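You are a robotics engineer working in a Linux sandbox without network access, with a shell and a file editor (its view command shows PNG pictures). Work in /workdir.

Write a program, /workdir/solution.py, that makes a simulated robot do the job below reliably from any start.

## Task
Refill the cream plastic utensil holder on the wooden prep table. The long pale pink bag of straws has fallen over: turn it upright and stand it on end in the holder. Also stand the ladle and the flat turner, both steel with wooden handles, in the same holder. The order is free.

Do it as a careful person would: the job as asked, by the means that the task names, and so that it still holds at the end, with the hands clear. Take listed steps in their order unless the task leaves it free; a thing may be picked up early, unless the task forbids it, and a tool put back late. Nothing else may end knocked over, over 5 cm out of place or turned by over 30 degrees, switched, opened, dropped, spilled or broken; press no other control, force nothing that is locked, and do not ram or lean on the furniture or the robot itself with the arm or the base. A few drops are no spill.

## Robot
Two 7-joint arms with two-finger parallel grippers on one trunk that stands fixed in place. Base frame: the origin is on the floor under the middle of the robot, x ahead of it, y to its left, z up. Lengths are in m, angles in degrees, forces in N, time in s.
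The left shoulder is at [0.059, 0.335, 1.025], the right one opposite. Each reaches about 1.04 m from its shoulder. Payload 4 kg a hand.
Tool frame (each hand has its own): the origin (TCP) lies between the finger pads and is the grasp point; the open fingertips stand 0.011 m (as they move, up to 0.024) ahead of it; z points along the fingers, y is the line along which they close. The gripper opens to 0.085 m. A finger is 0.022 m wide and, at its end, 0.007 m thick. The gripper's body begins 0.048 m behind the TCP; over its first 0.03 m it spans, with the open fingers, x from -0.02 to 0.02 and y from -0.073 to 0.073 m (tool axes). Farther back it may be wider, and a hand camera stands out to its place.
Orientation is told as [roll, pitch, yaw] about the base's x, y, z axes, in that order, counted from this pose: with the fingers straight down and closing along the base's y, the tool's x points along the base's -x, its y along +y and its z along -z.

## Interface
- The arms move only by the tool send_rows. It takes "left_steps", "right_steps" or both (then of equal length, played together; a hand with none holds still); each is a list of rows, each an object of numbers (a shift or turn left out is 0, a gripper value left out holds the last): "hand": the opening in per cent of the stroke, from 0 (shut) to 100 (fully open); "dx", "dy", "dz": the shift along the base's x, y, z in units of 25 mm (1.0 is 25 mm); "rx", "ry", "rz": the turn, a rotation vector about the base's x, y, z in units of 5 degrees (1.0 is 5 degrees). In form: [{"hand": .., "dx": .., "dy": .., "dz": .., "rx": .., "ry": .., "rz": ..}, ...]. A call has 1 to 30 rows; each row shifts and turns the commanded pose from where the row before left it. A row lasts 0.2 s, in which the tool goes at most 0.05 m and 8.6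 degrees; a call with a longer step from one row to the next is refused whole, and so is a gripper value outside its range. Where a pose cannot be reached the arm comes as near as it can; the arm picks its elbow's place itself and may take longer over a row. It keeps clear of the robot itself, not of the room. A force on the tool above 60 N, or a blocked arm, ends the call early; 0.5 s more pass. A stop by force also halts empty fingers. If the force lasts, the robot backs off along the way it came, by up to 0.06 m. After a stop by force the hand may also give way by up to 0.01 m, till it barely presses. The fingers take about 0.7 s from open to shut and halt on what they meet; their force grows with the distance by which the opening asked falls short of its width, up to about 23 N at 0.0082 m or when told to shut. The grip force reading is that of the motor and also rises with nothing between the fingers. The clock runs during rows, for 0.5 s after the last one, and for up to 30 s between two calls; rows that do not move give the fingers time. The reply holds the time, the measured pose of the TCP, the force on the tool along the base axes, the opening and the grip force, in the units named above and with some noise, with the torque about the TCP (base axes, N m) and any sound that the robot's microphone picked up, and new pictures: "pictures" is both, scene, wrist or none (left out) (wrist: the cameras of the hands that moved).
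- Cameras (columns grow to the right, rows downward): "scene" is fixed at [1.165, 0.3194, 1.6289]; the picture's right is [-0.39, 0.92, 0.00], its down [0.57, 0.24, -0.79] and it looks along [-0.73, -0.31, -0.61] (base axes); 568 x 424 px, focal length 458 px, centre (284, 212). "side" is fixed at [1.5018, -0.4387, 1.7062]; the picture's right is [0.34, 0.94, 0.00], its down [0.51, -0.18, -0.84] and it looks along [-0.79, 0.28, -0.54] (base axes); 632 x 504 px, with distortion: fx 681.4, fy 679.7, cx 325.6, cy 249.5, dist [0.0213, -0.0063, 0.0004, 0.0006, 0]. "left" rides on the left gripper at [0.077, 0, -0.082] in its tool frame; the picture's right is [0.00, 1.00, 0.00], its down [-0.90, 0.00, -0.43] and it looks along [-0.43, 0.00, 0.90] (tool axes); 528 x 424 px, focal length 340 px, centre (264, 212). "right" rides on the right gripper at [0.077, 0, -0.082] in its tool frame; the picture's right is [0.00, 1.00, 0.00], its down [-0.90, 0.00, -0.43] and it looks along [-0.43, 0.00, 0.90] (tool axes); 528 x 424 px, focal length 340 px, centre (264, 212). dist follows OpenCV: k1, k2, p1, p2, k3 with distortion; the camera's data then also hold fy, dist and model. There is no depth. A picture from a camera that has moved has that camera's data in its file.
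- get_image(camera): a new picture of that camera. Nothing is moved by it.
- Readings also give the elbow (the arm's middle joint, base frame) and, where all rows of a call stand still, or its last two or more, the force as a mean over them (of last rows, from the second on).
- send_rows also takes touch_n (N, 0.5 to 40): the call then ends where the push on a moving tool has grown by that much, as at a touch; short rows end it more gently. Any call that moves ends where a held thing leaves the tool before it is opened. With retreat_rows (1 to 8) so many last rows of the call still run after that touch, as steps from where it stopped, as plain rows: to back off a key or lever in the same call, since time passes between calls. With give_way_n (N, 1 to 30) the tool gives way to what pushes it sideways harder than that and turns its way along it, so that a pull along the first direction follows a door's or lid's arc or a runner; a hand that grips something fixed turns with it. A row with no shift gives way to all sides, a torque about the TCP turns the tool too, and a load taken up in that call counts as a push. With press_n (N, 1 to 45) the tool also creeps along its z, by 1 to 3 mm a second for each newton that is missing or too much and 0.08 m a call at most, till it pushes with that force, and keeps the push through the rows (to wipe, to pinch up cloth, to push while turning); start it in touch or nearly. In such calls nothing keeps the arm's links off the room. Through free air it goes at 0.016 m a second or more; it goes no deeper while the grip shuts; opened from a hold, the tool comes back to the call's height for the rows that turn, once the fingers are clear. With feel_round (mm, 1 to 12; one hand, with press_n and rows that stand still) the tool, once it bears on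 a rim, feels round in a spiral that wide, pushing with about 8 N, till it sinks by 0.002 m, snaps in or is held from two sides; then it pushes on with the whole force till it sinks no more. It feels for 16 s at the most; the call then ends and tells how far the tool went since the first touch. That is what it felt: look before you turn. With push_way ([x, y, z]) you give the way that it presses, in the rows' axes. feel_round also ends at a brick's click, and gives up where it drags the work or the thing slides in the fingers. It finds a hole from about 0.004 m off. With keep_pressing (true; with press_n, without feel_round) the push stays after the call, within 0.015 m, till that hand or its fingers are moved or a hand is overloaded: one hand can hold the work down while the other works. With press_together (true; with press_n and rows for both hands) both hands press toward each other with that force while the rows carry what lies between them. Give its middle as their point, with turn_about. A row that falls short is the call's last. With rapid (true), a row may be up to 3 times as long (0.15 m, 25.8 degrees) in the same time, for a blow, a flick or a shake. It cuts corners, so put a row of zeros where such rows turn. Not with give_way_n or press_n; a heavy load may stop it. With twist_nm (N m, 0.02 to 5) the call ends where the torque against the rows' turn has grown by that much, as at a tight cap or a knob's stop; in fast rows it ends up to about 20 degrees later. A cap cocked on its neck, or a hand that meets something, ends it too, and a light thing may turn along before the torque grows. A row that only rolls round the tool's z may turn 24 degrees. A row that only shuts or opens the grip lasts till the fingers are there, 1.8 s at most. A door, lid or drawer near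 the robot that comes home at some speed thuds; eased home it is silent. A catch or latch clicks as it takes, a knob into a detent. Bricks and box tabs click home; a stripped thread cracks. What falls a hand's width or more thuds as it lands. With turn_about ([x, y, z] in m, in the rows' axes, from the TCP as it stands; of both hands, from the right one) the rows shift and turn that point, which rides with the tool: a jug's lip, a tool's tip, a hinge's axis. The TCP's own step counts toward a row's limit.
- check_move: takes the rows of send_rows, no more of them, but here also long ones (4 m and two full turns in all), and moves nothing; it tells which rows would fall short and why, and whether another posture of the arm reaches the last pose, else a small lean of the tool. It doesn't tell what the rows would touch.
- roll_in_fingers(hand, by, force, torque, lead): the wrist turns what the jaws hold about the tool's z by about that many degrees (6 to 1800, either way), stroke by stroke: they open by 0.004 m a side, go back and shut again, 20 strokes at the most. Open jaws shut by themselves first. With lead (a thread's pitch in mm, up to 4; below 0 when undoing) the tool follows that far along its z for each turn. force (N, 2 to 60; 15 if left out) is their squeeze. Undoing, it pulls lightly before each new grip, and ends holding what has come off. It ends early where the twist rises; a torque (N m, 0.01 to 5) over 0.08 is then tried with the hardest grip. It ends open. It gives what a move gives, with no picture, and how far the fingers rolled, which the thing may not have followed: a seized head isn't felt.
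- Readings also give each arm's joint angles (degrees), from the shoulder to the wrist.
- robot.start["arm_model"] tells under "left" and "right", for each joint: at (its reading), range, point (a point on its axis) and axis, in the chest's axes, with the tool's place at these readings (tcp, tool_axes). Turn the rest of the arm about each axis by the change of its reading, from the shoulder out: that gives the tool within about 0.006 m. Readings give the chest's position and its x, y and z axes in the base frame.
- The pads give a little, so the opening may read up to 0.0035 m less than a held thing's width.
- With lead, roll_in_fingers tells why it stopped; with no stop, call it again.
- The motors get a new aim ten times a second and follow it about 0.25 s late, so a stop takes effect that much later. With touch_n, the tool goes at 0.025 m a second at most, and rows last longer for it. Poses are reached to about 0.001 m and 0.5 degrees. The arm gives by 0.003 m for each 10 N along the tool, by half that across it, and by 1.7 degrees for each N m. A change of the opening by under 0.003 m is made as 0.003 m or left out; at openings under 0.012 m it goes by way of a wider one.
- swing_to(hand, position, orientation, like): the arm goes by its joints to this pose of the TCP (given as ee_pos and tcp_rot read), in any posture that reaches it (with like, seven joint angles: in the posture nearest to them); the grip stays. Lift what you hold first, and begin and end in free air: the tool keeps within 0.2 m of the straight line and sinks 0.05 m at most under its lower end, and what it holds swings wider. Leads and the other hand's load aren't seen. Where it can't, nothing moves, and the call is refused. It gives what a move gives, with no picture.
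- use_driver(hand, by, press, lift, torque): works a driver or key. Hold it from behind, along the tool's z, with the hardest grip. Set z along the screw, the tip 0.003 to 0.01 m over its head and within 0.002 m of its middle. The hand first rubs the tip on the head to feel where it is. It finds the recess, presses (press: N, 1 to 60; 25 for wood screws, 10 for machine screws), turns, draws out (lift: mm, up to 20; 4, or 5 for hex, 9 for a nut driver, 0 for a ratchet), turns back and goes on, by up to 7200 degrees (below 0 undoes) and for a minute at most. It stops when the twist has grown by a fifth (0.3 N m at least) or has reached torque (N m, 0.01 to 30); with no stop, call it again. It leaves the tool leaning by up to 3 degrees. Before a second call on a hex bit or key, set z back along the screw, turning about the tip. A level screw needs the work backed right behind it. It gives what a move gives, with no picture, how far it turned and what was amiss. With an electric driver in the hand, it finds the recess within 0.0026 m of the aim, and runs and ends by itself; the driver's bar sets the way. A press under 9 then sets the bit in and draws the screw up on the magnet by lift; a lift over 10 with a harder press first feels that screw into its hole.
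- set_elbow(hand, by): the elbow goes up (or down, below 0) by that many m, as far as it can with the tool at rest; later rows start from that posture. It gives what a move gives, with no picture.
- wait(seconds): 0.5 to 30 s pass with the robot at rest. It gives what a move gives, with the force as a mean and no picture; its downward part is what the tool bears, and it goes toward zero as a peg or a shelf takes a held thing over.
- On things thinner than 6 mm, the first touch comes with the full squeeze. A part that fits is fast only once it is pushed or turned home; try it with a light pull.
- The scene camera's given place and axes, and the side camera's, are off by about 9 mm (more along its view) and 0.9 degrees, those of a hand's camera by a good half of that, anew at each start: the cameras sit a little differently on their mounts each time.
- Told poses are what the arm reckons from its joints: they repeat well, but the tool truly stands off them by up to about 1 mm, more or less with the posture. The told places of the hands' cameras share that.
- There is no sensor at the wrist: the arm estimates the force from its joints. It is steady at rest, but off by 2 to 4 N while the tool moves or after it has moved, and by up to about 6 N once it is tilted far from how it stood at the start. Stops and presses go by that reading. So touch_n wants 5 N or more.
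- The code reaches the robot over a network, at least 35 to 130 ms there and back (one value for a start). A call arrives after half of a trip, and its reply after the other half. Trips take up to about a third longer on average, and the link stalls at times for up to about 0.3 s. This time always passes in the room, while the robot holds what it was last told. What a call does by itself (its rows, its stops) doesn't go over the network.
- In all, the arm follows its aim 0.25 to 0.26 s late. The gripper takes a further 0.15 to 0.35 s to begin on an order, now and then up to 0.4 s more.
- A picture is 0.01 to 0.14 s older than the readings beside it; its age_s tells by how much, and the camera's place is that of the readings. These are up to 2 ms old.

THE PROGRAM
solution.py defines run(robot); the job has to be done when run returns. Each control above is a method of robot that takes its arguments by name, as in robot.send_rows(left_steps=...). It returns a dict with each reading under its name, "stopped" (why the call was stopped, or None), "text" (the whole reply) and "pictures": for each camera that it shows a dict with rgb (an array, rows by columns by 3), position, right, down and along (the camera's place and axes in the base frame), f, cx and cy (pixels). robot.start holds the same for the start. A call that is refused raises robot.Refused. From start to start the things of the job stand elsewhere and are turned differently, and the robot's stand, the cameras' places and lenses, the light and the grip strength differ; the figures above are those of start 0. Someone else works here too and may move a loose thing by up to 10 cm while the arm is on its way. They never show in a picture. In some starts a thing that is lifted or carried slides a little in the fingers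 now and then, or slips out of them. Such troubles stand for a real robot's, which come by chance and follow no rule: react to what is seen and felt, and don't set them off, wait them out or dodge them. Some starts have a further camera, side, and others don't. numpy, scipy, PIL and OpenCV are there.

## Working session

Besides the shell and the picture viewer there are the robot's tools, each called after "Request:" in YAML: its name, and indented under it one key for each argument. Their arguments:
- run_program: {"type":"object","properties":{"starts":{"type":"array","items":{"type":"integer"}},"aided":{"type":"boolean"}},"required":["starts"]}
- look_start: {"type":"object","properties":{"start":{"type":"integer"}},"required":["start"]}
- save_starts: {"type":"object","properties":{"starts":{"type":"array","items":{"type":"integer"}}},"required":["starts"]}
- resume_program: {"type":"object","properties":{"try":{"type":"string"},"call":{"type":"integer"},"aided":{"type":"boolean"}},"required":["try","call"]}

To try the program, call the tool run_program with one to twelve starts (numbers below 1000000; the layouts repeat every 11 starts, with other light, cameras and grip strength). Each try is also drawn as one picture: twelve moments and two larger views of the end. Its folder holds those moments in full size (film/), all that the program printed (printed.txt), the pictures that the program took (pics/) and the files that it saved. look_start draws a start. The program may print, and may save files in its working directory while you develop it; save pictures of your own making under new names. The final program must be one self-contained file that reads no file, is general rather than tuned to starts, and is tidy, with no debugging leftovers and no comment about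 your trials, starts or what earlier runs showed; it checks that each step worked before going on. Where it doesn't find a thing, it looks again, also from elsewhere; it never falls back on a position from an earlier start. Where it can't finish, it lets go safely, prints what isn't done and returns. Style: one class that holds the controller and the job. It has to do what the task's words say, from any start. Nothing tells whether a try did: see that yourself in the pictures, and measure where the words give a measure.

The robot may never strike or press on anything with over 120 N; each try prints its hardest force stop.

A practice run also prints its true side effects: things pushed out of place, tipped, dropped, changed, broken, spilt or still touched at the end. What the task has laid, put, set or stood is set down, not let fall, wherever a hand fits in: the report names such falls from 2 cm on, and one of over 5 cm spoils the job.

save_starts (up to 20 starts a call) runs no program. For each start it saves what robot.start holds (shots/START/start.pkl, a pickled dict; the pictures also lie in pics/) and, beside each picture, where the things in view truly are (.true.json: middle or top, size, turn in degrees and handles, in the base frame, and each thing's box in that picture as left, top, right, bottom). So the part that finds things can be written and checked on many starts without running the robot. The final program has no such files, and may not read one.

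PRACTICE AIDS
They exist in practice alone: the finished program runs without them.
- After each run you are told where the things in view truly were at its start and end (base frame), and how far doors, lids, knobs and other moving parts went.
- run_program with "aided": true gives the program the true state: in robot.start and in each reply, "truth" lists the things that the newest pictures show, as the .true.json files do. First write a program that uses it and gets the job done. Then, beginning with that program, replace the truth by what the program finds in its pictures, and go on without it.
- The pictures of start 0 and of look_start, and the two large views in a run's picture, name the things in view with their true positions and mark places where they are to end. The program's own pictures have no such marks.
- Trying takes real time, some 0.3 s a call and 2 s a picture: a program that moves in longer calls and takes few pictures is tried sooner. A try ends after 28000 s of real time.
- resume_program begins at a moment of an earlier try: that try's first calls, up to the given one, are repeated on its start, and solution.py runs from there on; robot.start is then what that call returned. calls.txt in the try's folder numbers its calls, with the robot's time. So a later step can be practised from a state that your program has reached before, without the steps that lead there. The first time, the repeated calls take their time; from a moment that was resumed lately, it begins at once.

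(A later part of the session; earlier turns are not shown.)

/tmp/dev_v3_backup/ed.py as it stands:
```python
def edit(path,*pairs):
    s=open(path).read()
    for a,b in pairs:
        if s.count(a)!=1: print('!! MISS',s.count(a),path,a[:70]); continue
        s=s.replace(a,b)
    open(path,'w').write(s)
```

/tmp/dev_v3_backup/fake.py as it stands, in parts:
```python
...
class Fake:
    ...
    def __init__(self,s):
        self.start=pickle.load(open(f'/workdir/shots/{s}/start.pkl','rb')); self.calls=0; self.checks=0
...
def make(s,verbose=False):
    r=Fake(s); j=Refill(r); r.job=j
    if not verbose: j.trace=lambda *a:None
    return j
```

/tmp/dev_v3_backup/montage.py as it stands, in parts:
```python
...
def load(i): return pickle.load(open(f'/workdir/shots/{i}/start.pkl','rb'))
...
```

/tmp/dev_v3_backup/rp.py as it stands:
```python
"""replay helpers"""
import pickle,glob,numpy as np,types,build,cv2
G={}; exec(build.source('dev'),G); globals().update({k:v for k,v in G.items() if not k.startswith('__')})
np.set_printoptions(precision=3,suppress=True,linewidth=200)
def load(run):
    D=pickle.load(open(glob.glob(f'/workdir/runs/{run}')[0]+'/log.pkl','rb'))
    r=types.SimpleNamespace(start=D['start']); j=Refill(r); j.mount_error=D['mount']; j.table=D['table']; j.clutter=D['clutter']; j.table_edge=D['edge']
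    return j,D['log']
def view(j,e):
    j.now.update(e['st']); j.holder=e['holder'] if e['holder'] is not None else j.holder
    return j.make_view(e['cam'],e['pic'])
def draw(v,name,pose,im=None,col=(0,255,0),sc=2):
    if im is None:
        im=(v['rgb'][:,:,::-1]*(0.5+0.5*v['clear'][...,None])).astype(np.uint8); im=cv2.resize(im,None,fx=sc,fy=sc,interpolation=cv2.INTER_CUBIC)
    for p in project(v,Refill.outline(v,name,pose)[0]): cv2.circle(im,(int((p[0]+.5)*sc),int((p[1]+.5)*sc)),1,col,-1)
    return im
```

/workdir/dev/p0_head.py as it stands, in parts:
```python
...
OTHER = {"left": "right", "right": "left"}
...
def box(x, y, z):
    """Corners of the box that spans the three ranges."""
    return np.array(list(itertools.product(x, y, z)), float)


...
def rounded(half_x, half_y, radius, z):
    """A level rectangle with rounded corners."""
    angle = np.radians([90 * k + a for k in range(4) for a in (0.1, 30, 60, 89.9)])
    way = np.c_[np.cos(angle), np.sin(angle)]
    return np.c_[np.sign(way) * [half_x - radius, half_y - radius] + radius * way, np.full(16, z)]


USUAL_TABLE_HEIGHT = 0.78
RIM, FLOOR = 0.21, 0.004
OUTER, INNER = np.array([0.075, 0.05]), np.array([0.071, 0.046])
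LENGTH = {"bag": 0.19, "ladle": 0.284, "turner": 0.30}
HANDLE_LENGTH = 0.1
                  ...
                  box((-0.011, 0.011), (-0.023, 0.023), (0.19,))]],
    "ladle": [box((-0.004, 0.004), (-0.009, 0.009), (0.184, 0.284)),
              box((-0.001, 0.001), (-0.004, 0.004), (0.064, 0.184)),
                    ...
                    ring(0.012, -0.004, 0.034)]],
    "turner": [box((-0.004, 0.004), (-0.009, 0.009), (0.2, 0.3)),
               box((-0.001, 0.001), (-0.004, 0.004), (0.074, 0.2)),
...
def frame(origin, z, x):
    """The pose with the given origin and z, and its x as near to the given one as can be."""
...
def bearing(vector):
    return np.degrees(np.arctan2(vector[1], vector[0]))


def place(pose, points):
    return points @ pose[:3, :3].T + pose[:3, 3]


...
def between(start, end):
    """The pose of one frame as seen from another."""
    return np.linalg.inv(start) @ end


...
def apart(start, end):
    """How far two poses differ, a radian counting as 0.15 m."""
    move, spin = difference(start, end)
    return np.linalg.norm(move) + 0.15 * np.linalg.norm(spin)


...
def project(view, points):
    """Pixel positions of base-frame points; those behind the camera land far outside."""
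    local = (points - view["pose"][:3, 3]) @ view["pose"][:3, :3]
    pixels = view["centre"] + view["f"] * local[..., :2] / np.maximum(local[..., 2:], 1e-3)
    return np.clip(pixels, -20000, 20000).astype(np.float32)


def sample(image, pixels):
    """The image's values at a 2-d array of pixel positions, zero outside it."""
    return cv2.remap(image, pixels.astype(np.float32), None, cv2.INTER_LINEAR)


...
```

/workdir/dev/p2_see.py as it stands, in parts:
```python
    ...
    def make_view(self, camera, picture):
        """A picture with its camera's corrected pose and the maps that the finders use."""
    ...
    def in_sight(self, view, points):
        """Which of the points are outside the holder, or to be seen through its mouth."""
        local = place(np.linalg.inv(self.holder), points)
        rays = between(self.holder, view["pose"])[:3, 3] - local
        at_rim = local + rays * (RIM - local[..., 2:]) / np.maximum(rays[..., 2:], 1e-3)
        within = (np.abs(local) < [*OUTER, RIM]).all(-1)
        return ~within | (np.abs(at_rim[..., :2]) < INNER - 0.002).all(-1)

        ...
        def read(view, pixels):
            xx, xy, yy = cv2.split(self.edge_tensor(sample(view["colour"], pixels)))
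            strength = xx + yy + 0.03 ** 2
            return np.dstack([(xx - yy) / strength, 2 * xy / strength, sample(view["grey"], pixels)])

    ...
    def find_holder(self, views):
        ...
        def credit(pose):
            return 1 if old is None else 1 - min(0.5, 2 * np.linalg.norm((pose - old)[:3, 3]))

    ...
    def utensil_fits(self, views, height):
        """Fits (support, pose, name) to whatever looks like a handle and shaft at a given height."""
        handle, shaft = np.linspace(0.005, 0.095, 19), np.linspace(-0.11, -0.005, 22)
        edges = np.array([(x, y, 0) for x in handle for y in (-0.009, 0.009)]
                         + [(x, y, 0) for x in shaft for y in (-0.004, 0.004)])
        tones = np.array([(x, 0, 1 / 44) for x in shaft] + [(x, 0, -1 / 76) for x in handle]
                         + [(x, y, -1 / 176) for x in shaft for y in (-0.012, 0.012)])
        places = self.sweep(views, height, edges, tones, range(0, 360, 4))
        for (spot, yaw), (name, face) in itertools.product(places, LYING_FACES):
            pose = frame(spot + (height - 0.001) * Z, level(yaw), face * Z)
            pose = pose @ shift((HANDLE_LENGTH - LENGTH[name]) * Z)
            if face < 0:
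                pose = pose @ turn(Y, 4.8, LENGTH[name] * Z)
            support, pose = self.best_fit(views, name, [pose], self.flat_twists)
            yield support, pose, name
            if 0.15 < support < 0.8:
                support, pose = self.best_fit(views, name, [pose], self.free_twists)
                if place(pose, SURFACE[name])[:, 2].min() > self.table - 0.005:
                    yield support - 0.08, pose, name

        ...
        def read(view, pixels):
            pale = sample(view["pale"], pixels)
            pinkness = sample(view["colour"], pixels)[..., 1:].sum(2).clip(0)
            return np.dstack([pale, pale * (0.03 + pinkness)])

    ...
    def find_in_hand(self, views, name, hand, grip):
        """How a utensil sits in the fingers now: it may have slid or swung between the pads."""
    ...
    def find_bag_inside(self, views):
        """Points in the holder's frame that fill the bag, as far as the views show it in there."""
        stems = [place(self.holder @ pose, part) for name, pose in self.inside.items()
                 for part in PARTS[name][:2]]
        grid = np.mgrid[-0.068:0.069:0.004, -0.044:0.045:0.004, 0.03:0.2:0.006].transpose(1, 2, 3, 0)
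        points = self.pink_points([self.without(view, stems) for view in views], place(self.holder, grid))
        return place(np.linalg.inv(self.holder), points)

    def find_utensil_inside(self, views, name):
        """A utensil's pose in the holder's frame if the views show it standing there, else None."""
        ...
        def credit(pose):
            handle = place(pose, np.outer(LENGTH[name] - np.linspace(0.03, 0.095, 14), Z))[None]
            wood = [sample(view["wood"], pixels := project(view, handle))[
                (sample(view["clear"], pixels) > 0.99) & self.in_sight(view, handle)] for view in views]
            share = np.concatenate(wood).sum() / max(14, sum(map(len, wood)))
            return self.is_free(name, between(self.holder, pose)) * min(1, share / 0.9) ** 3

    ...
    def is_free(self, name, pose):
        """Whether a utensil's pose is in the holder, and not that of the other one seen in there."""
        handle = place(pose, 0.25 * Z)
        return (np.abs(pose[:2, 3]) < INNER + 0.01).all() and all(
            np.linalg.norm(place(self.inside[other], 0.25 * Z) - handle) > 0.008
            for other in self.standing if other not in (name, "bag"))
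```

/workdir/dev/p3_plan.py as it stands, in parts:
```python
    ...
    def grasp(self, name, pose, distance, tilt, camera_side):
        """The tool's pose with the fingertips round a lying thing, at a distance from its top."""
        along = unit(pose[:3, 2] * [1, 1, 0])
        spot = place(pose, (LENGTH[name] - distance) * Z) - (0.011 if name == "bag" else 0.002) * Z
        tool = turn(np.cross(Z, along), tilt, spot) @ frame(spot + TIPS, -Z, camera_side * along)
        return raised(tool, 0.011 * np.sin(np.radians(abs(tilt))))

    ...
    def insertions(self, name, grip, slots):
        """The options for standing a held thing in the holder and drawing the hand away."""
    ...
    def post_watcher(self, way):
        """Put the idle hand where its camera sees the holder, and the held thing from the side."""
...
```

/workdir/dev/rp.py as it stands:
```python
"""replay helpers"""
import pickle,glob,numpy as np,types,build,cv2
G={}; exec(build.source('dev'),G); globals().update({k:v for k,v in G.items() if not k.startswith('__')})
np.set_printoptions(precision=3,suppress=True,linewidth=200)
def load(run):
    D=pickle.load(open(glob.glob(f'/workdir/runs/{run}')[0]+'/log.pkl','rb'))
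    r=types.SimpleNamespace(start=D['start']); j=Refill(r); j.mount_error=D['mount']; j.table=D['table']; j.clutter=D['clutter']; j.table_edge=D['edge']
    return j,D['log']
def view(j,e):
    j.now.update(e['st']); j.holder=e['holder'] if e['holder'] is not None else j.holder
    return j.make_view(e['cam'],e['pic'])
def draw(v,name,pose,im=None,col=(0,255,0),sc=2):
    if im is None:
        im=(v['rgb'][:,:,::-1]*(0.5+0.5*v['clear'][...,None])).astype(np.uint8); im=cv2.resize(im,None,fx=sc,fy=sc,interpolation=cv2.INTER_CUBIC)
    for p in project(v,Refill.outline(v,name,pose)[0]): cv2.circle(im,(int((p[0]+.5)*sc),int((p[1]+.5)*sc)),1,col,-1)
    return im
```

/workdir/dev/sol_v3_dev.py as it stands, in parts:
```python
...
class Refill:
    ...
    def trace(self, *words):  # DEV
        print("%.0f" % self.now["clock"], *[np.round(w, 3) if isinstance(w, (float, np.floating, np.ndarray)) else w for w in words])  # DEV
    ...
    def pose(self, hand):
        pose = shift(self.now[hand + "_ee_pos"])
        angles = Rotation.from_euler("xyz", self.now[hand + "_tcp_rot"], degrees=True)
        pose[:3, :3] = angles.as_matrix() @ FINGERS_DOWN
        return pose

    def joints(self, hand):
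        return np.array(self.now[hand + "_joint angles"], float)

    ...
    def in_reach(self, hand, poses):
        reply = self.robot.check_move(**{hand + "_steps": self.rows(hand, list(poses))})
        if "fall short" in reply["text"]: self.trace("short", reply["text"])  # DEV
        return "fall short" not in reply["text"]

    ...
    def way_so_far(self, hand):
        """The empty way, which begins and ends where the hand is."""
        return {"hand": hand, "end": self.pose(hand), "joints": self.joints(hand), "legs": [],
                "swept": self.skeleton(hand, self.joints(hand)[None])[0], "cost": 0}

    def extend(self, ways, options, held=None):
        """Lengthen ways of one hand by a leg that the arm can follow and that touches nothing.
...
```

```bash
cd /workdir/dev; cat t7.py t9.py | cut -c1-220
```

```text
"""replay the tours of runs: find things, compare with truth"""
from rp import *
import sys,time
def tru(E):
    T={}
    for e in E:
        for t in e['truth'] or []: T[t['name']]=t
    return T
for run in sys.argv[1:]:
  for d in sorted(glob.glob(f'/workdir/runs/{run}'),key=lambda d:(len(d),d)):
    j,L=load(d.split('/')[-1]); j.trace=lambda *a:None
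    idx=[i for i,e in enumerate(L) if e['by'] in('tour','<listcomp>') ]
    groups=[]
    for i in idx:
        if groups and groups[-1][-1]==i-1: groups[-1].append(i)
        else: groups.append([i])
    for g in [g for g in groups if len(g)>=10][:3]:
        g=g[:10]; t0=time.process_time()
        V=[view(j,L[i]) for i in g]; j.holder=next(e['holder'] for e in L[g[-1]+1:]+L[::-1] if e['holder'] is not None); j.find_holder(V)
        T=tru([L[i] for i in g]); want=[n for n in UTENSILS if n in T and T[n]['centre'][2]<0.85]
        U=j.find_utensils(V,want); U['bag']=j.find_bag(V); out=[]
        for n in LENGTH:
            t=T.get('straw bag' if n=='bag' else n); p=U.get(n)
            if p is None: out.append(f"{n}:None"+('' if t is None or t['centre'][2]>0.85 else ' MISSED')); continue
            if t is None or 'yaw' not in t: out.append(f'{n}: no truth'); continue
            c=place(p,LENGTH[n]/2*Z); ya=bearing(p[:3,2])-(t['yaw']-90 if n=='bag' else t['yaw']+180)
            out.append(f"{n}:{np.rint((c-t['centre'])*1000).astype(int)} {(ya+180)%360-180:.0f}")
        print(d[-8:],g[0],*out,round(time.process_time()-t0,1))
from rp import *
import sys,time
for run in sys.argv[1:]:
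  for d in sorted(glob.glob(f'/workdir/runs/{run}'),key=lambda d:(len(d),d)):
    j,L=load(d.split('/')[-1]); j.trace=lambda *a:None
    groups=[]
    for i,e in enumerate(L):
        if e['by']!='look_into_holder': continue
        if groups and groups[-1][-1]==i-1: groups[-1].append(i)
        else: groups.append([i])
    for g in groups[:3]:
        V=[view(j,L[i]) for i in g]; t0=time.process_time(); S=j.find_bag_inside(V); t1=time.process_time()
        u=j.find_utensil_inside(V,'ladle') if 1 else 0
        print(d[-8:],g,len(S),(S[:,2]>0.12).sum(),*([S.min(0),S.max(0)] if len(S) else []),None if u is None else 'LADLE' if u is not 0 else '',round(t1-t0,1),round(time.process_time()-t1,1))
```

```bash
cd /workdir/dev; python3 - <<'E'
from ed import edit
edit('p0_head.py',('''USUAL_TABLE_HEIGHT = 0.78
''','''def handle(top):
    """A utensil's wooden handle, which ends at the given z."""
    return np.concatenate([rounded(0.0038, 0.0088, 0.0035, z) for z in (top - HANDLE_LENGTH, top)])


USUAL_TABLE_HEIGHT = 0.78
'''),('''[box((-0.004, 0.004), (-0.009, 0.009), (0.184, 0.284)),''','''[handle(0.284),'''),('''[box((-0.004, 0.004), (-0.009, 0.009), (0.2, 0.3)),''','''[handle(0.3),'''))
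edit('p2_see.py',('''handle, shaft = np.linspace''','''wood, shaft = np.linspace'''),('''for x in handle for y in (-0.009''','''for x in wood for y in (-0.009'''),('''-1 / 76) for x in handle]''','''-1 / 76) for x in wood]'''),
('''            handle = place(pose, np.outer(LENGTH[name] - np.linspace(0.03, 0.095, 14), Z))[None]
            wood = [sample(view["wood"], pixels := project(view, handle))[
                (sample(view["clear"], pixels) > 0.99) & self.in_sight(view, handle)] for view in views]
''','''            spots = place(pose, np.outer(LENGTH[name] - np.linspace(0.03, 0.095, 14), Z))[None]
            wood = [sample(view["wood"], pixels := project(view, spots))[
                (sample(view["clear"], pixels) > 0.99) & self.in_sight(view, spots)] for view in views]
'''),('''        handle = place(pose, 0.25 * Z)
''','''        spot = place(pose, 0.25 * Z)
'''),('''0.25 * Z) - handle) > 0.008''','''0.25 * Z) - spot) > 0.008'''))
E
grep -n "handle" p[0-4]*.py | grep -v '"""' | cut -c1-140; (python3 t7.py '017_start[0-6]*' > /tmp/a.txt & python3 t7.py '017_start9*' > /tmp/b.txt; wait; cat /tmp/a.txt /tmp/b.txt | sed 's/  */ /g')
```

```text
p0_head.py:46:def handle(top):
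p0_head.py:59:# Each thing as a list of convex parts. A utensil's parts are its handle, shaft and head.
p0_head.py:65:    "ladle": [handle(0.284),
p0_head.py:69:    "turner": [handle(0.3),
p0_head.py:251:GRIP_WIDTH = {"bag": (EMPTY, 0.03), "handle": (0.014, 0.022), "shaft": (0.004, 0.012)}
p4_job.py:123:        least, most = GRIP_WIDTH["bag" if name == "bag" else "handle" if distance < HANDLE_LENGTH else "shaft"]
7_start0 0 bag:[-2 -4 -1] 1 ladle:[ -1 1 -10] -0 turner:[-1 1 -1] -0 4.9
7_start1 0 bag:[-1 -2 -1] 0 ladle:[ 1 1 -10] -0 turner:[ 1 1 -1] -0 3.7
7_start1 21 bag: no truth ladle:[ 1 1 -10] -0 turner:[ 1 1 -1] -0 3.7
7_start1 35 bag: no truth ladle:[ 1 1 -10] -0 turner:[ 1 1 -1] -0 3.6
7_start4 0 bag:[-1 -2 1] 0 ladle:[ 2 0 -8] -0 turner:[ 1 -1 1] -0 3.4
7_start6 0 bag:[-1 1 0] 1 ladle:[ 1 1 -9] 0 turner:[1 1 0] -0 3.4
_start16 0 bag:[-2 -5 0] 0 ladle:[-2 0 -9] 0 turner:[-2 0 0] -0 4.4
_start16 26 bag:None MISSED ladle:[-2 0 -9] 0 turner:[-2 0 0] -0 4.4
start901 0 bag:[-1 -2 2] 0 ladle:[ 1 0 -7] -0 turner:[ 1 -2 2] -0 4.0
start901 40 bag:None ladle:None turner:[ 1 -1 2] -0 3.9
start901 57 bag:None ladle:None turner:[ 1 -1 2] -0 3.9
start904 0 bag:[ 0 -1 -2] 1 ladle:[ 1 1 -11] 0 turner:[ 0 0 -2] 1 3.7
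start904 19 bag: no truth ladle:[ 1 1 -11] 0 turner:[ 0 0 -2] 1 3.5
start904 33 bag: no truth ladle:[ 1 1 -11] 0 turner:[ 0 0 -2] 1 3.4
start905 0 bag:[0 0 0] 0 ladle:[ 1 1 -9] 0 turner:[0 1 0] -0 3.5
start910 0 bag:[-2 -1 -1] 0 ladle:[ -1 -1 -10] -0 turner:[-1 -1 -1] -0 3.5
start911 0 bag:[-1 -4 1] 1 ladle:[ 0 -2 -8] 0 turner:[-1 -1 1] 0 4.4
start917 0 bag:[1 0 0] 0 ladle:[ 1 -1 -9] -0 turner:[ 1 -2 0] -0 3.5
start917 46 bag:None ladle:None turner:[ 1 -2 0] -0 3.4
start917 59 bag:None ladle:None turner:[ 1 -2 0] -0 3.4
start920 0 bag:[-1 -1 0] 0 ladle:[ 1 1 -9] 0 turner:[0 1 0] 0 4.3
start920 44 bag:None ladle:None turner:[0 0 0] -0 3.3Traceback (most recent call last):
  File "/workdir/dev/t7.py", line 19, in <module>
    V=[view(j,L[i]) for i in g]; j.holder=next(e['holder'] for e in L[g[-1]+1:]+L[::-1] if e['holder'] is not None); j.find_holder(V)
                                                                                                                     ~~~~~~~~~~~~~^^^
  File "<string>", line 838, in find_holder
RuntimeError: the holder is not to be seen
```

```bash
cd /workdir/dev; python3 - <<'E'
from ed import edit
edit('p2_see.py',('''return 1 if old is None else 1 - min(0.5, 2 * np.linalg.norm((pose - old)[:3, 3]))''','''return 1 if old is None else 1 - min(0.5, 4 * np.linalg.norm((pose - old)[:3, 3])) / len(views) ** 0.5'''))
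E
cat > t18.py <<'E'
"""replay aim/line_up at a logged moment on the fake robot"""
from fake import *
import re
run,t,name=sys.argv[1],int(sys.argv[2]),sys.argv[3]
D=pickle.load(open(f'/workdir/runs/{run}/log.pkl','rb')); L=D['log']; tr=open(f'/workdir/runs/{run}/trace.txt').read().splitlines()
j=make(0,True); j.robot.start=D['start']; j.__init__(j.robot); j.cur=name; j.mount_error=D['mount']; j.table=D['table']; j.clutter=D['clutter']; j.table_edge=D['edge']
n=[i for i,l in enumerate(tr) if l.startswith(f'{t} in hand')][0]
e=[e for e in L if e['by']=='aim' and abs(e['st']['clock']-t)<2.5][0]; hand=OTHER[e['cam']]; j.now.update(e['st']); j.holder=e['holder']
g=[i for i,x in enumerate(L) if x['by']=='look_into_holder' and x['st']['clock']<t][-3:]
V=[]
for i in g: j.now.update(L[i]['st']); V.append(j.make_view(L[i]['cam'],L[i]['pic']))
if name=='turner': j.inside['ladle']=j.find_utensil_inside(V,'ladle'); print([l for l in tr[:n] if 'in holder' in l][-1])
j.straws=j.find_bag_inside(V); j.now.update(e['st'])
shape=eval(re.search(r'\(.*\)',[x for x in tr[:n] if ' way ' in x and '(' in x][-1]).group(0))
lying=frame(np.array([.5,0,.784]),X,Z); grip=j.find_in_hand([j.make_view(e['cam'],e['pic'])],name,hand,between(j.grasp(name,lying,*shape),lying))
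slots=j.slots(name); ins=j.insertions(name,grip,slots); print(len(slots),[(round(bearing(o[0][2][:3,2])),round(o[1],2),round(apart(j.pose(hand),o[0][0]),3)) for o in ins])
j.diag=1; W=j.extend([j.way_so_far(hand)],lambda _:ins,name); print(len(W),j.joints(hand))
for w in W: print(round(w['cost'],2),j.post_watcher(w),j.in_reach(hand,np.concatenate(w['legs'])))
E
python3 t18.py 017_start901 460 turner 2>&1 | cut -c1-250
```

```text
422 ladle in holder 0.493 [-0.008 -0.005 -0.002] [-0.257  0.173  0.951]
422 ladle in holder 0.557 [-0.005 -0.004 -0.002] [-0.247  0.196  0.949]
460 in hand turner 0.723 [-0.015 -0.     0.003] -2.785
9 [(-164, np.float64(0.0), np.float64(0.519)), (-149, np.float64(0.44), np.float64(0.477)), (31, np.float64(0.41), np.float64(0.051)), (-179, np.float64(0.38), np.float64(0.482)), (166, np.float64(1.1), np.float64(0.445)), (-14, np.float64(1.07), np.
('right', None, -14, np.float64(1.14), 27, np.float64(1.14), array([ 45.,   1.,   6., 101.,  79.,  22.,  96.]))
1 [ 44.7   0.6   5.7 101.1  78.7  22.5  95.5]
1.14 True True
```

```bash
cd /workdir/dev; cat > t19.py <<'E'
from rp import *
import sys
for run in sys.argv[1:]:
  for d in sorted(glob.glob(f'/workdir/runs/{run}'),key=lambda d:(len(d),d)):
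    j,L=load(d.split('/')[-1]); j.trace=lambda *a:None; groups=[]; out=[]
    for i,e in enumerate(L):
        if e['by']!='look_into_holder': continue
        if groups and groups[-1][-1]==i-1: groups[-1].append(i)
        else: groups.append([i])
    for g in groups:
        V=[view(j,L[i]) for i in g]; S=j.find_bag_inside(V)
        out.append(f"{len(g)}:{np.ptp(np.percentile(S[:,0],[2,98]))*1000:.0f}/{(S[:,2]>.12).sum()}" if len(S) else '-')
    print(d[-11:],*out)
E
python3 t19.py '017*' > /tmp/a.txt & python3 t19.py '016*' > /tmp/b.txt; wait; cat /tmp/a.txt /tmp/b.txt | cut -c1-150
```

```text
/017_start0 3:40/681 3:44/760 3:44/923
/017_start1 3:52/1254 3:44/676 3:44/669 3:44/779 3:40/738
/017_start4 3:52/716 3:64/1445 3:56/832
/017_start6 3:56/1052 3:56/649 3:56/711
017_start16 3:108/17 3:104/2 3:100/6 3:104/145 3:120/229 3:112/28 3:48/132
17_start901 3:56/970 3:44/560 3:56/1148 3:56/1003 3:56/1201 3:56/1010 3:56/1011 3:56/906
17_start904 3:48/1167 3:40/407 3:32/619
17_start905 3:52/1429 3:36/812 3:40/700
17_start910 3:52/931 3:64/1406 3:64/1453
17_start911 3:64/1441 3:64/1454 3:56/1114
17_start917 3:36/749 3:48/955 3:40/969 3:40/835 3:38/808 3:48/539
17_start920 3:52/1135 3:52/1219 3:48/1169 3:56/1511
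/016_start0 3:32/577 3:40/622 3:40/606 3:40/621 3:40/554 3:40/708 3:40/566 3:40/637 3:40/592 3:40/604 3:40/605
/016_start1 3:56/1347 3:48/801 3:40/710
/016_start4 - - - -
/016_start6 3:76/1307 3:64/602 3:64/710 3:68/720
016_start16 3:72/1350 3:64/903 3:68/1034
16_start901 3:52/971 3:48/683 3:52/701
16_start904 3:80/1433 3:76/1113 3:76/1093 3:76/1255 3:76/1096 3:76/1103 3:76/1086 3:76/1267 3:76/1253 3:76/1084 3:76/1076 3:76/1091 3:80/924
16_start905 3:56/1176 3:48/1319
16_start910 3:56/1022 3:68/1704 3:60/662 3:64/1591
16_start911 3:64/1400 3:68/1465
16_start917 3:36/636 3:48/1531 3:36/616 3:48/1409
16_start920 3:56/1614
```

```bash
cd /workdir/dev; wc -l p*.py; cat p0_head.py
```

```text
  268 p0_head.py
  288 p1_move.py
  453 p2_see.py
  180 p3_plan.py
  290 p4_job.py
 1479 total
"""Refill the utensil holder: stand the bag of straws, the ladle and the turner in it.

Poses are 4x4 matrices in the base frame. A thing's own frame has its origin at the end it is to
stand on, z toward its other end, x out of its flat face and y across its width. The holder's
frame lies in the middle of its underside, with x along its length.
"""
import itertools

import cv2
import numpy as np
from scipy import ndimage, optimize, spatial
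from scipy.spatial.transform import Rotation, Slerp

X, Y, Z = np.eye(3)
HANDS = ("left", "right")
OTHER = {"left": "right", "right": "left"}
FINGERS_DOWN = np.diag([-1.0, 1.0, -1.0])
STROKE = 0.085
TIPS = 0.024 * Z
EMPTY = 0.0008
TOUCH = 6
CELL = 0.0025
WAYPOINTS = 12
MOVED = 0.01
WOOD_RED = 0.22


def box(x, y, z):
    """Corners of the box that spans the three ranges."""
    return np.array(list(itertools.product(x, y, z)), float)


def ring(radius, x, z):
    """A circle in the plane of a thing's flat face, at the given x and round the given z."""
    angle = np.linspace(0, 2 * np.pi, 20, endpoint=False)
    return np.c_[np.full(20, x), radius * np.cos(angle), z + radius * np.sin(angle)]


def rounded(half_x, half_y, radius, z):
    """A level rectangle with rounded corners."""
    angle = np.radians([90 * k + a for k in range(4) for a in (0.1, 30, 60, 89.9)])
    way = np.c_[np.cos(angle), np.sin(angle)]
    return np.c_[np.sign(way) * [half_x - radius, half_y - radius] + radius * way, np.full(16, z)]


def handle(top):
    """A utensil's wooden handle, which ends at the given z."""
    return np.concatenate([rounded(0.0038, 0.0088, 0.0035, z) for z in (top - HANDLE_LENGTH, top)])


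USUAL_TABLE_HEIGHT = 0.78
RIM, FLOOR = 0.21, 0.004
OUTER, INNER = np.array([0.075, 0.05]), np.array([0.071, 0.046])
LENGTH = {"bag": 0.19, "ladle": 0.284, "turner": 0.30}
HANDLE_LENGTH = 0.1
UTENSILS = ("ladle", "turner")
LYING_FACES = (("turner", 1), ("ladle", 1), ("ladle", -1))

# Each thing as a list of convex parts. A utensil's parts are its handle, shaft and head.
PARTS = {
    "holder": [np.r_[rounded(*OUTER, 0.008, 0), rounded(*OUTER, 0.008, RIM)],
               rounded(*INNER, 0.004, RIM)],
    "bag": [np.r_[box((-0.016, 0.016), (-0.028, 0.028), (0, 0.11)),
                  box((-0.011, 0.011), (-0.023, 0.023), (0.19,))]],
    "ladle": [handle(0.284),
              box((-0.001, 0.001), (-0.004, 0.004), (0.064, 0.184)),
              np.r_[ring(0.034, 0.022, 0.034), ring(0.028, 0.007, 0.034),
                    ring(0.012, -0.004, 0.034)]],
    "turner": [handle(0.3),
               box((-0.001, 0.001), (-0.004, 0.004), (0.074, 0.2)),
               box((-0.003, -0.001), (-0.033, 0.033), (0, 0.074))],
}


def unit(vector):
    return vector / np.linalg.norm(vector, axis=-1, keepdims=True)


def shift(vector):
    pose = np.eye(4)
    pose[:3, 3] = vector
    return pose


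def turn(axis, degrees, about=(0, 0, 0)):
    """The motion that turns about an axis through a point."""
    pose = np.eye(4)
    pose[:3, :3] = Rotation.from_rotvec(np.radians(degrees) * unit(axis)).as_matrix()
    pose[:3, 3] = about - pose[:3, :3] @ about
    return pose


def frame(origin, z, x):
    """The pose with the given origin and z, and its x as near to the given one as can be."""
    z = unit(z)
    x = unit(x - z * (x @ z))
    pose = shift(origin)
    pose[:3, :3] = np.c_[x, np.cross(z, x), z]
    return pose


def level(degrees):
    return np.array([np.cos(np.radians(degrees)), np.sin(np.radians(degrees)), 0])


def bearing(vector):
    return np.degrees(np.arctan2(vector[1], vector[0]))


def place(pose, points):
    return points @ pose[:3, :3].T + pose[:3, 3]


def raised(pose, height):
    return shift(height * Z) @ pose


def between(start, end):
    """The pose of one frame as seen from another."""
    return np.linalg.inv(start) @ end


def difference(start, end):
    """The shift and the rotation vector that lead from one pose to another."""
    spin = Rotation.from_matrix(end[:3, :3] @ start[:3, :3].T).as_rotvec()
    return end[:3, 3] - start[:3, 3], spin


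def apart(start, end):
    """How far two poses differ, a radian counting as 0.15 m."""
    move, spin = difference(start, end)
    return np.linalg.norm(move) + 0.15 * np.linalg.norm(spin)


def blend(start, end, share):
    move, spin = difference(start, end)
    pose = shift(start[:3, 3] + share * move)
    pose[:3, :3] = Rotation.from_rotvec(share * spin).as_matrix() @ start[:3, :3]
    return pose


def project(view, points):
    """Pixel positions of base-frame points; those behind the camera land far outside."""
    local = (points - view["pose"][:3, 3]) @ view["pose"][:3, :3]
    pixels = view["centre"] + view["f"] * local[..., :2] / np.maximum(local[..., 2:], 1e-3)
    return np.clip(pixels, -20000, 20000).astype(np.float32)


def sample(image, pixels):
    """The image's values at a 2-d array of pixel positions, zero outside it."""
    return cv2.remap(image, pixels.astype(np.float32), None, cv2.INTER_LINEAR)


def ahead_of(view, points):
    """How far points lie beyond the nearest plane at which a camera sees anything."""
    return (points - view["pose"][:3, 3]) @ view["pose"][:3, 2] - 0.02


def silhouette(view, points):
    """The mask of the points' convex hull in a view, leaving out its part behind the camera."""
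    mask, depth = np.zeros(view["rgb"].shape[:2], np.uint8), ahead_of(view, points)
    front, back = depth > 0, depth <= 0
    if front.any():
        share = depth[front, None] / (depth[front, None] - depth[back])
        cuts = points[front, None] + share[..., None] * (points[back] - points[front, None])
        pixels = project(view, np.r_[points[front], cuts.reshape(-1, 3)])
        cv2.fillConvexPoly(mask, cv2.convexHull(np.int32(pixels * 8)), 1, shift=3)
    return mask


def fingertip(opening):
    """How far the fingertips stand ahead of the TCP; they swing forward as they shut."""
    return min(0.024, np.sqrt(0.0572 ** 2 - (opening / 2 - 0.005) ** 2) - 0.032)


def gripper_boxes(opening):
    """Boxes round a hand, as (low corner, high corner) in the tool frame."""
    half, tip = opening / 2, fingertip(opening)
    spans = [(-0.011, 0.011, half + 0.013, tip - 0.036, tip),
             (-0.018, 0.018, half + 0.021, tip - 0.044, tip - 0.036),
             (-0.020, 0.020, 0.8 * half + 0.037, -0.045, tip - 0.044),
             (-0.020, 0.020, 0.4 * half + 0.058, -0.098, -0.045),
             (-0.036, 0.036, 0.038, -0.310, -0.078),
             (-0.055, -0.03, 0.022, -0.128, -0.080),
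             (0.0300, 0.099, 0.022, -0.132, -0.076),
             (0.0300, 0.086, 0.046, -0.172, -0.138)]
    return np.array([[(x0, -y, z0), (x1, y, z1)] for x0, x1, y, z0, z1 in spans])


def clearance(tool, opening, points):
    """The distance from a hand to the nearest of the points, up to 0.1 m."""
    local = place(np.linalg.inv(tool), points)
    local = local[(np.abs(local - [0, 0, -0.14]) < [0.2, 0.18, 0.27]).all(1), None]
    low, high = gripper_boxes(opening).transpose(1, 0, 2)
    outside = np.maximum(low - local, local - high)
    gaps = np.linalg.norm(np.maximum(outside, 0), axis=2) + np.minimum(outside.max(2), 0)
    return gaps.min(initial=0.1)


def surface(parts):
    """Points along the edges of convex parts."""
    points = [np.linspace(a, b, 2 + int(np.linalg.norm(a - b) / 0.008))
              for part in parts for face in part[spatial.ConvexHull(part).simplices]
              for a, b in itertools.combinations(face, 2)]
    points = np.concatenate(points)
    return points[np.unique(np.rint(points / 0.006), axis=0, return_index=True)[1]]


def detours(start, route, body, shoulder):
    """Variants of a route, each with a cost.

    They turn sooner or later, bend toward the shoulder, and keep the body's lowest point up.
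    """
    shares = np.linspace(0, 1, WAYPOINTS + 1)[1:]
    inward = np.sin(np.pi * shares)[:, None] * unit((shoulder - route[:, :3, 3]) * [1, 1, 0])
    spins = Slerp([0, *shares], Rotation.from_matrix([start[:3, :3], *route[:, :3, :3]]))
    first, last = (place(pose, body)[:, 2].min() for pose in (start, route[-1]))
    ramps = np.minimum(first + 0.4 * shares, last + 0.4 * (1 - shares))
    summits = ((min(first, last) - 0.1, 0.04), (max(first, last), 0), (max(first, last) + 0.06, 0.06))
    for haste in (1, 0.65, 1.5):
        turned = route.copy()
        turned[:, :3, :3] = spins(shares ** haste).as_matrix()
        lowest = (turned[:, 2, :3] @ body.T).min(1) + turned[:, 2, 3]
        for (summit, toll), pull in itertools.product(summits, (0, 0.07, 0.14)):
            poses = turned.copy()
            poses[:, :3, 3] += pull * inward + np.outer((ramps.clip(None, summit) - lowest).clip(0), Z)
            yield poses, toll + pull + 0.04 * (haste != 1)


def distance_field(obstacles):
    """A function that tells, to about a centimetre, how far points are from the obstacles."""
    def index(points):
        cells = np.rint((points - [0.1, -0.9, 0.7]) / 0.01).astype(int).clip(0, np.array(free.shape) - 1)
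        return tuple(np.moveaxis(cells, -1, 0))

    free = np.ones((90, 180, 55), bool)
    free[index(obstacles)] = False
    field = ndimage.distance_transform_edt(free, 0.01)
    return lambda points: field[index(points)]


SURFACE = {name: surface(PARTS[name]) for name in LENGTH}
SURFACE["holder"] = np.concatenate([
    np.linspace(a, b, 2 + int(np.linalg.norm(a - b) / 0.008)) for z in np.linspace(0, RIM, 11)
    for a, b in zip(rounded(*OUTER, 0.008, z), np.roll(rounded(*OUTER, 0.008, z), 1, 0))])
HAND_CORNERS = np.concatenate([box(*span.T) for span in (*gripper_boxes(STROKE), gripper_boxes(0)[0])])
CAMERA_MOUNT = frame((0.077, 0, -0.082), np.array([-0.43, 0, 0.903]), Y)

# How far the fingers open to take a thing, how they close on it, and how high the hand goes.
APPROACH = {"bag": STROKE, "ladle": 0.045, "turner": 0.045}
GRIP_WIDTH = {"bag": (EMPTY, 0.03), "handle": (0.014, 0.022), "shaft": (0.004, 0.012)}
HOVER = 0.25
ENTRY = RIM + 0.035
CLEAR, LEAVE = 0.05, 0.13

# Pinched by its top, the soft bag hangs like this in the tool frame once the hand is tilted.
BAG_GRIP = turn(Y, -40) @ frame(0.171 * Z, -Z, -X)
# Above the rim the hand keeps the bag nearer to the mouth's middle, and may tilt further.
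BAG_ENTRY = shift([-0.025, 0, -0.017]) @ turn(Y, 12)
# The hand lets go of the bag with its fingers nearly upright, their tips where they were before.
BAG_EXIT = turn(Y, -23, TIPS)
# How far the bag's foot should hang behind the hand, and swings forward with each degree of tilt.
BAG_LAG, BAG_SWING = 0.012, 0.0017

# The left hand's tour over the table as (position, yaw, pitch); the right hand mirrors it.
TOUR = [((0.45, 0.38, 1.18), 30, 0), ((0.52, 0.20, 1.15), 90, 0), ((0.56, 0.30, 1.17), 170, 15),
        ((0.50, 0.22, 1.17), 250, 0), ((0.47, 0.19, 1.17), 195, -8)]
REST = [-12, 14, -8, 66, 2, 100, 150]
```

```bash
cd /workdir/dev; cat p4_job.py
```

```text
    # ---------------------------------------------------------------- taking stock

    def tour(self, offset):
        """Pictures of the whole table from both hands."""
        self.rest()
        views = [self.look(hand) for hand in HANDS]
        for position, yaw, pitch in TOUR[1:]:
            stop = np.add(position, offset)
            self.play({hand: [self.tour_pose(hand, stop, yaw, pitch)] for hand in HANDS}, 0.9)
            views += [self.look(hand) for hand in HANDS]
        return views

    def take_stock(self):
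        """Find the holder, what stands in it and what lies on the table, looking again if need be."""
        views = []
        for offset in ((0, 0, 0), (0, 0.16, 0.02), (-0.06, -0.04, 0.06)):
            first = not views and self.holder is None
            if first:
                views = [self.make_view(hand, self.robot.start["pictures"][hand]) for hand in HANDS]
            views += self.tour(offset)
            for hand in HANDS if first else ():
                self.calibrate(hand, [view for view in views if view["camera"] == hand])
            if not self.attempt(self.find_holder, views):
                continue
            if self.table_edge is None:
                self.find_table(views)
                self.align_scene_camera()
            found = self.find_utensils(views, set(UTENSILS) - self.standing)
            found["bag"] = self.find_bag(views)
            self.lying = {name: pose for name, pose in found.items()
                          if pose is not None and name not in self.standing}
            self.inside = {name: pose for name, pose in self.inside.items() if name not in self.lying}
            self.clutter = self.find_clutter(views)
            if len(self.lying) < len(LENGTH):
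                self.check_holder([])
            if all(name in self.lying or name in self.standing for name in LENGTH):
                return

    def look_into_holder(self):
        """Pictures of the holder's mouth from several sides, steeply from above."""
        views, target = [], place(self.holder, RIM * Z)
        for hand in sorted(HANDS, key=lambda hand: np.linalg.norm(self.pose(hand)[:3, 3] - target)):
            start = self.pose(hand)
            for _ in range(3):
                goals = [(tool, apart(start, tool))
                         for tool in self.viewpoints(target, 0.3, (62, 74, 84))
                         if all(np.linalg.norm((tool @ CAMERA_MOUNT - view["pose"])[:3, 3]) > 0.1
                                for view in views)]
                if not self.travel(hand, goals):
                    break
                views.append(self.look(hand))
            if len(views) >= 2:
                break
            self.rest()
        return views

    def check_holder(self, side_views):
        """Look in the holder for all that does not lie on the table, and note how it stands."""
        views = self.look_into_holder()
        self.find_holder(views + side_views)
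        self.standing = set()
        for name in sorted(set(UTENSILS) - set(self.lying), key=lambda name: (name not in self.inside, name)):
            pose = self.find_utensil_inside(views + side_views, name)
            if pose is not None:
                self.inside[name] = pose
                self.standing.add(name)
        straws = self.find_bag_inside(views)
        self.trace("straws", len(straws), *([straws.min(0), straws.mean(0), straws.max(0)] if len(straws) else []))  # DEV
        if "bag" in self.lying:
            self.straws = np.empty((0, 3))
        elif (straws[:, 2] > 0.12).sum() > 40:
            self.straws = straws
            self.standing.add("bag")

    # ---------------------------------------------------------------- the job

    def look_again(self, name, hand):
        """The pose of the thing under a hand. It is an error if it has been moved far."""
        view, old = self.look(hand), self.lying[name]
        if name == "bag":
            pose = self.find_bag([view], old)
        else:
            support, pose = self.best_fit([self.without_holder(view)], name, [old], self.flat_twists)
            self.trace("again", name, support, apart(old, pose))  # DEV
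            pose = pose if support > 0.5 else None
        top = shift((LENGTH[name] - 0.03) * Z)
        if pose is None or apart(old @ top, pose @ top) > 0.03:
            raise RuntimeError(f"the {name} is no longer where it was")
        return pose

    def watch_holder(self, hand):
        """Make sure, with the idle hand's camera, that the holder is where the hand expects it."""
        if self.find_holder([self.look(OTHER[hand])]) > 2 * MOVED:
            raise RuntimeError("the holder has been moved")

    def shut(self, hand):
        """Shut the fingers. Where they stall on thin film with little force, they pinch anew."""
        self.grip(hand, 0)
        for _ in range(3):
            if self.opening(hand) < 0.008 and self.now[hand + "_grasp_force"] < 14:
                self.grip(hand, 0.008)
                self.grip(hand, 0)

    def pick(self, name, way, gently=False):
        """Take a lying thing up and carry it to the first of the way's straight poses."""
        hand, distance = way["hand"], way["shape"][0]
        self.move(hand, way["legs"][0][:WAYPOINTS], opening=STROKE)
        for height in (0.12, 0.045):
            self.lying[name] = self.look_again(name, hand)
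            tool = self.grasp(name, self.lying[name], *way["shape"])
            self.move(hand, [raised(tool, height)], opening=APPROACH[name])
        self.watch_holder(hand)
        self.look_again(name, hand)
        self.grasps_tried.append((name, *way["shape"]))
        if self.feel(hand, tool) > 0.005:
            raise RuntimeError(f"the fingers met something over the {name}")
        if gently:
            self.grip(hand, 0.02)
        else:
            self.shut(hand)
        self.holding, self.trail = (name, hand), []
        least, most = GRIP_WIDTH["bag" if name == "bag" else "handle" if distance < HANDLE_LENGTH else "shaft"]
        if not least < self.opening(hand) < most:
            raise RuntimeError(f"the fingers did not close on the {name}")
        self.move(hand, [raised(tool, HOVER)], 0.6)
        self.move(hand, way["legs"][1][:WAYPOINTS], 0.7)

    def line_up(self, name, hand, grip):
        """Carry a held thing to above the best place for it in the holder. Returns the way."""
        slots = self.slots(name)
        way = self.choose(self.extend([self.way_so_far(hand)],
                                      lambda _: self.insertions(name, grip, slots), name))
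        if way is None:
            raise RuntimeError(f"the {name} cannot be lined up with the holder")
        self.move(hand, way["legs"][0][:WAYPOINTS], 0.6)
        return way

    def aim(self, name, way):
        """Over the holder, see how the thing sits in the hand. Returns the way that puts it in."""
        hand = way["hand"]
        for _ in range(4):
            self.now.update(self.robot.wait(seconds=0.8))
            views = [self.look(camera) for camera in (OTHER[hand], hand)]
            self.find_holder(views)
            grip = BAG_GRIP if name == "bag" else self.find_in_hand(views[:1], name, hand, way["grip"])
            if grip is None or self.opening(hand) < EMPTY:
                raise RuntimeError(f"the {name} is not seen in the hand")
            for poses, _, notes in self.insertions(name, grip, [(way["slot"], 0)]):
                if apart(self.pose(hand), poses[0]) < 0.02 and self.in_reach(hand, poses):
                    return dict(way, poses=poses, **notes)
            way = self.line_up(name, hand, grip)
        raise RuntimeError(f"the {name} does not keep still in the hand")

    def bag_points(self, hand):
        """Points in the held bag, but for its part in the holder, as seen from two sides."""
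        views = [self.look(camera) for camera in (OTHER[hand], "scene")]
        return self.find_bag_in_air(views, self.pose(hand)[:3, 3])

    def lower_bag(self, way):
        """Let the bag down into the holder and let go of it.

        Its foot lands short of its top, so that it leans toward the end wall. Below the rim the fingers'
        linkage would wedge between the long walls, so they part only a little until the hand has
        turned upright, which takes the linkage out without lifting the bag.
        """
        way = self.aim("bag", way)
        hand, (entry, _, goal, out, above) = way["hand"], way["poses"]
        points = self.bag_points(hand) - self.pose(hand)[:3, 3]
        foot = points[points[:, 2] < -0.125]
        self.trace("hang", len(points), len(foot), foot.mean(0) @ np.c_[level(bearing(entry[:3, 2])), entry[:3, 1], Z] if len(foot) else None)  # DEV
        if len(foot) < 100 or np.linalg.norm(foot.mean(0)[:2]) > 0.07:
            raise RuntimeError("the bag does not hang straight from the hand")
        over = place(np.linalg.inv(self.holder), entry[:3, 3] + foot.mean(0))[:2]
        entry = shift(self.holder[:3, :2] @ (np.clip(over, [-0.02, 0], [0.02, 0]) - over)) @ entry
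        ahead = level(bearing(goal[:3, 2]))
        lead = foot.mean(0) @ ahead + BAG_LAG
        tilt = np.clip(-lead / BAG_SWING, -12, 6)
        goal = raised(goal @ turn(Y, tilt, TIPS), 0.001 * max(0, tilt))
        landing = shift(-np.clip(lead, 0, 0.015) * ahead) @ goal
        self.move(hand, [entry, raised(entry, -0.1), raised(landing, 0.045)], 0.3)
        beside = np.abs(place(np.linalg.inv(self.holder), self.bag_points(hand)))[:, :2] > OUTER + 0.005
        self.trace("outside", len(beside), beside.any(1).sum())  # DEV
        if beside.any(1).sum() > 60 or any(self.feel(hand, pose) > 0.012 for pose in (landing, goal)):
            raise RuntimeError("the bag did not go into the holder")
        self.holding, self.straws = None, place(way["slot"], SURFACE["bag"])
        self.grip(hand, 0.0125)
        self.move(hand, [raised(out, 0.003 - CLEAR)], 0.4)
        self.grip(hand, 0.035)
        self.move(hand, [out], 0.2)
        self.move(hand, [above], opening=STROKE)

    def lower_utensil(self, name, way):
        """Let a utensil down until its head bears on the holder's floor, and let go of it."""
        for tolerance in (0.02, 0.02, 0.035, 0.035):
            way = self.aim(name, way)
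            hand, (entry, _, goal, _, above) = way["hand"], way["poses"]
            self.move(hand, [entry], 0.3)
            if self.feel(hand, raised(goal, -0.015)) < 0.015 + tolerance:
                break
            self.blocked.append(way["slot"][:2, 3])
            self.play({hand: [entry]}, 0.3)
            if self.opening(hand) < EMPTY:
                raise RuntimeError(f"the {name} has slipped from the hand")
            way = self.line_up(name, hand, way["grip"])
        else:
            raise RuntimeError(f"something is in the {name}'s way in the holder")
        self.watch_holder(hand)
        self.holding, self.inside[name], self.blocked = None, way["slot"], []
        self.grip(hand, APPROACH[name])
        self.move(hand, [raised(self.pose(hand), 0.07)], 0.3)
        self.move(hand, [above], opening=STROKE)

    def put_in(self, name):
        """One try at standing a thing in the holder, or at making it ready to be taken."""
        self.rest()
        slots = self.slots(name)
        way = self.choose(self.ways_in(name, self.lying[name], slots))
        if way is None:
            self.lay_aside(name, slots)
            return
        self.pick(name, way)
        if name == "bag":
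            self.lower_bag(way)
        else:
            self.lower_utensil(name, way)
        del self.lying[name]
        self.check_holder([self.look(camera) for camera in HANDS])
        if name not in self.standing:
            raise RuntimeError(f"the {name} is not seen in the holder")

    def lay_aside(self, name, slots):
        """Lay a thing down at a place from which it can be taken by its top and put in."""
        picks = self.picks(name, self.lying[name], self.middle_grasps(name), 0)
        places, way = self.better_places(name, slots), None
        while way is None:
            some = list(itertools.islice(places, 5)) if picks else []
            if not some:
                self.order.sort(key=lambda other: other == name)
                raise RuntimeError(f"there is no way to take the {name} yet")
            way = self.choose(self.ways(name, picks, lambda way: self.layings(name, way["grip"], some)))
        self.pick(name, way, gently=name == "bag")
        hand, (_, down, up) = way["hand"], way["poses"]
        self.move(hand, [raised(down, 0.1)], 0.6)
        if self.feel(hand, down) > 0.015:
            raise RuntimeError(f"something is in the way where the {name} was to lie")
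        self.holding, self.lying[name] = None, way["laid"]
        self.grip(hand, APPROACH[name])
        self.move(hand, [up])

    def let_go(self):
        """After trouble: lay what is still in the hand back where it came from."""
        if not self.holding:
            return
        (name, hand), self.holding = self.holding, None
        if self.trail and self.opening(hand) > EMPTY:
            self.play({hand: [*self.trail[:0:-1], raised(self.trail[0], 0.1)]}, 0.6)
        if self.trail and self.opening(hand) > EMPTY:
            self.feel(hand, self.trail[0])
        if not self.trail or self.opening(hand) > EMPTY:
            self.grip(hand, APPROACH[name])

    def attempt(self, step, *arguments):
        """Run a step. Returns whether it went through, and tells what was amiss if not."""
        try:
            step(*arguments)
        except (RuntimeError, ValueError, cv2.error, self.robot.Refused) as trouble:
            if isinstance(trouble, (ValueError, cv2.error)): print("0", __import__("traceback").format_exc())  # DEV
            print(f"Trouble: {trouble}")
            return False
        return True

    def work(self):
        tries = dict.fromkeys(LENGTH, 0)
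        self.attempt(self.take_stock)
        while todo := [name for name in self.order if name in self.lying and tries[name] < 10]:
            if todo[0] in SKIP: tries[todo[0]] = 99; continue  # DEV
            tries[todo[0]] += 1
            self.trace("==", todo[0], "real", __import__("time").time() - self.began)  # DEV
            if not self.attempt(self.put_in, todo[0]):
                self.attempt(self.let_go)
                self.attempt(self.take_stock)
        self.attempt(self.rest)
        undone = ", ".join(name for name in LENGTH if name not in self.standing)
        print(f"Not seen standing in the holder: {undone}" if undone else "All three stand in the holder.")


def run(robot):
    return dev_run(robot)  # DEV
    Refill(robot).work()
```

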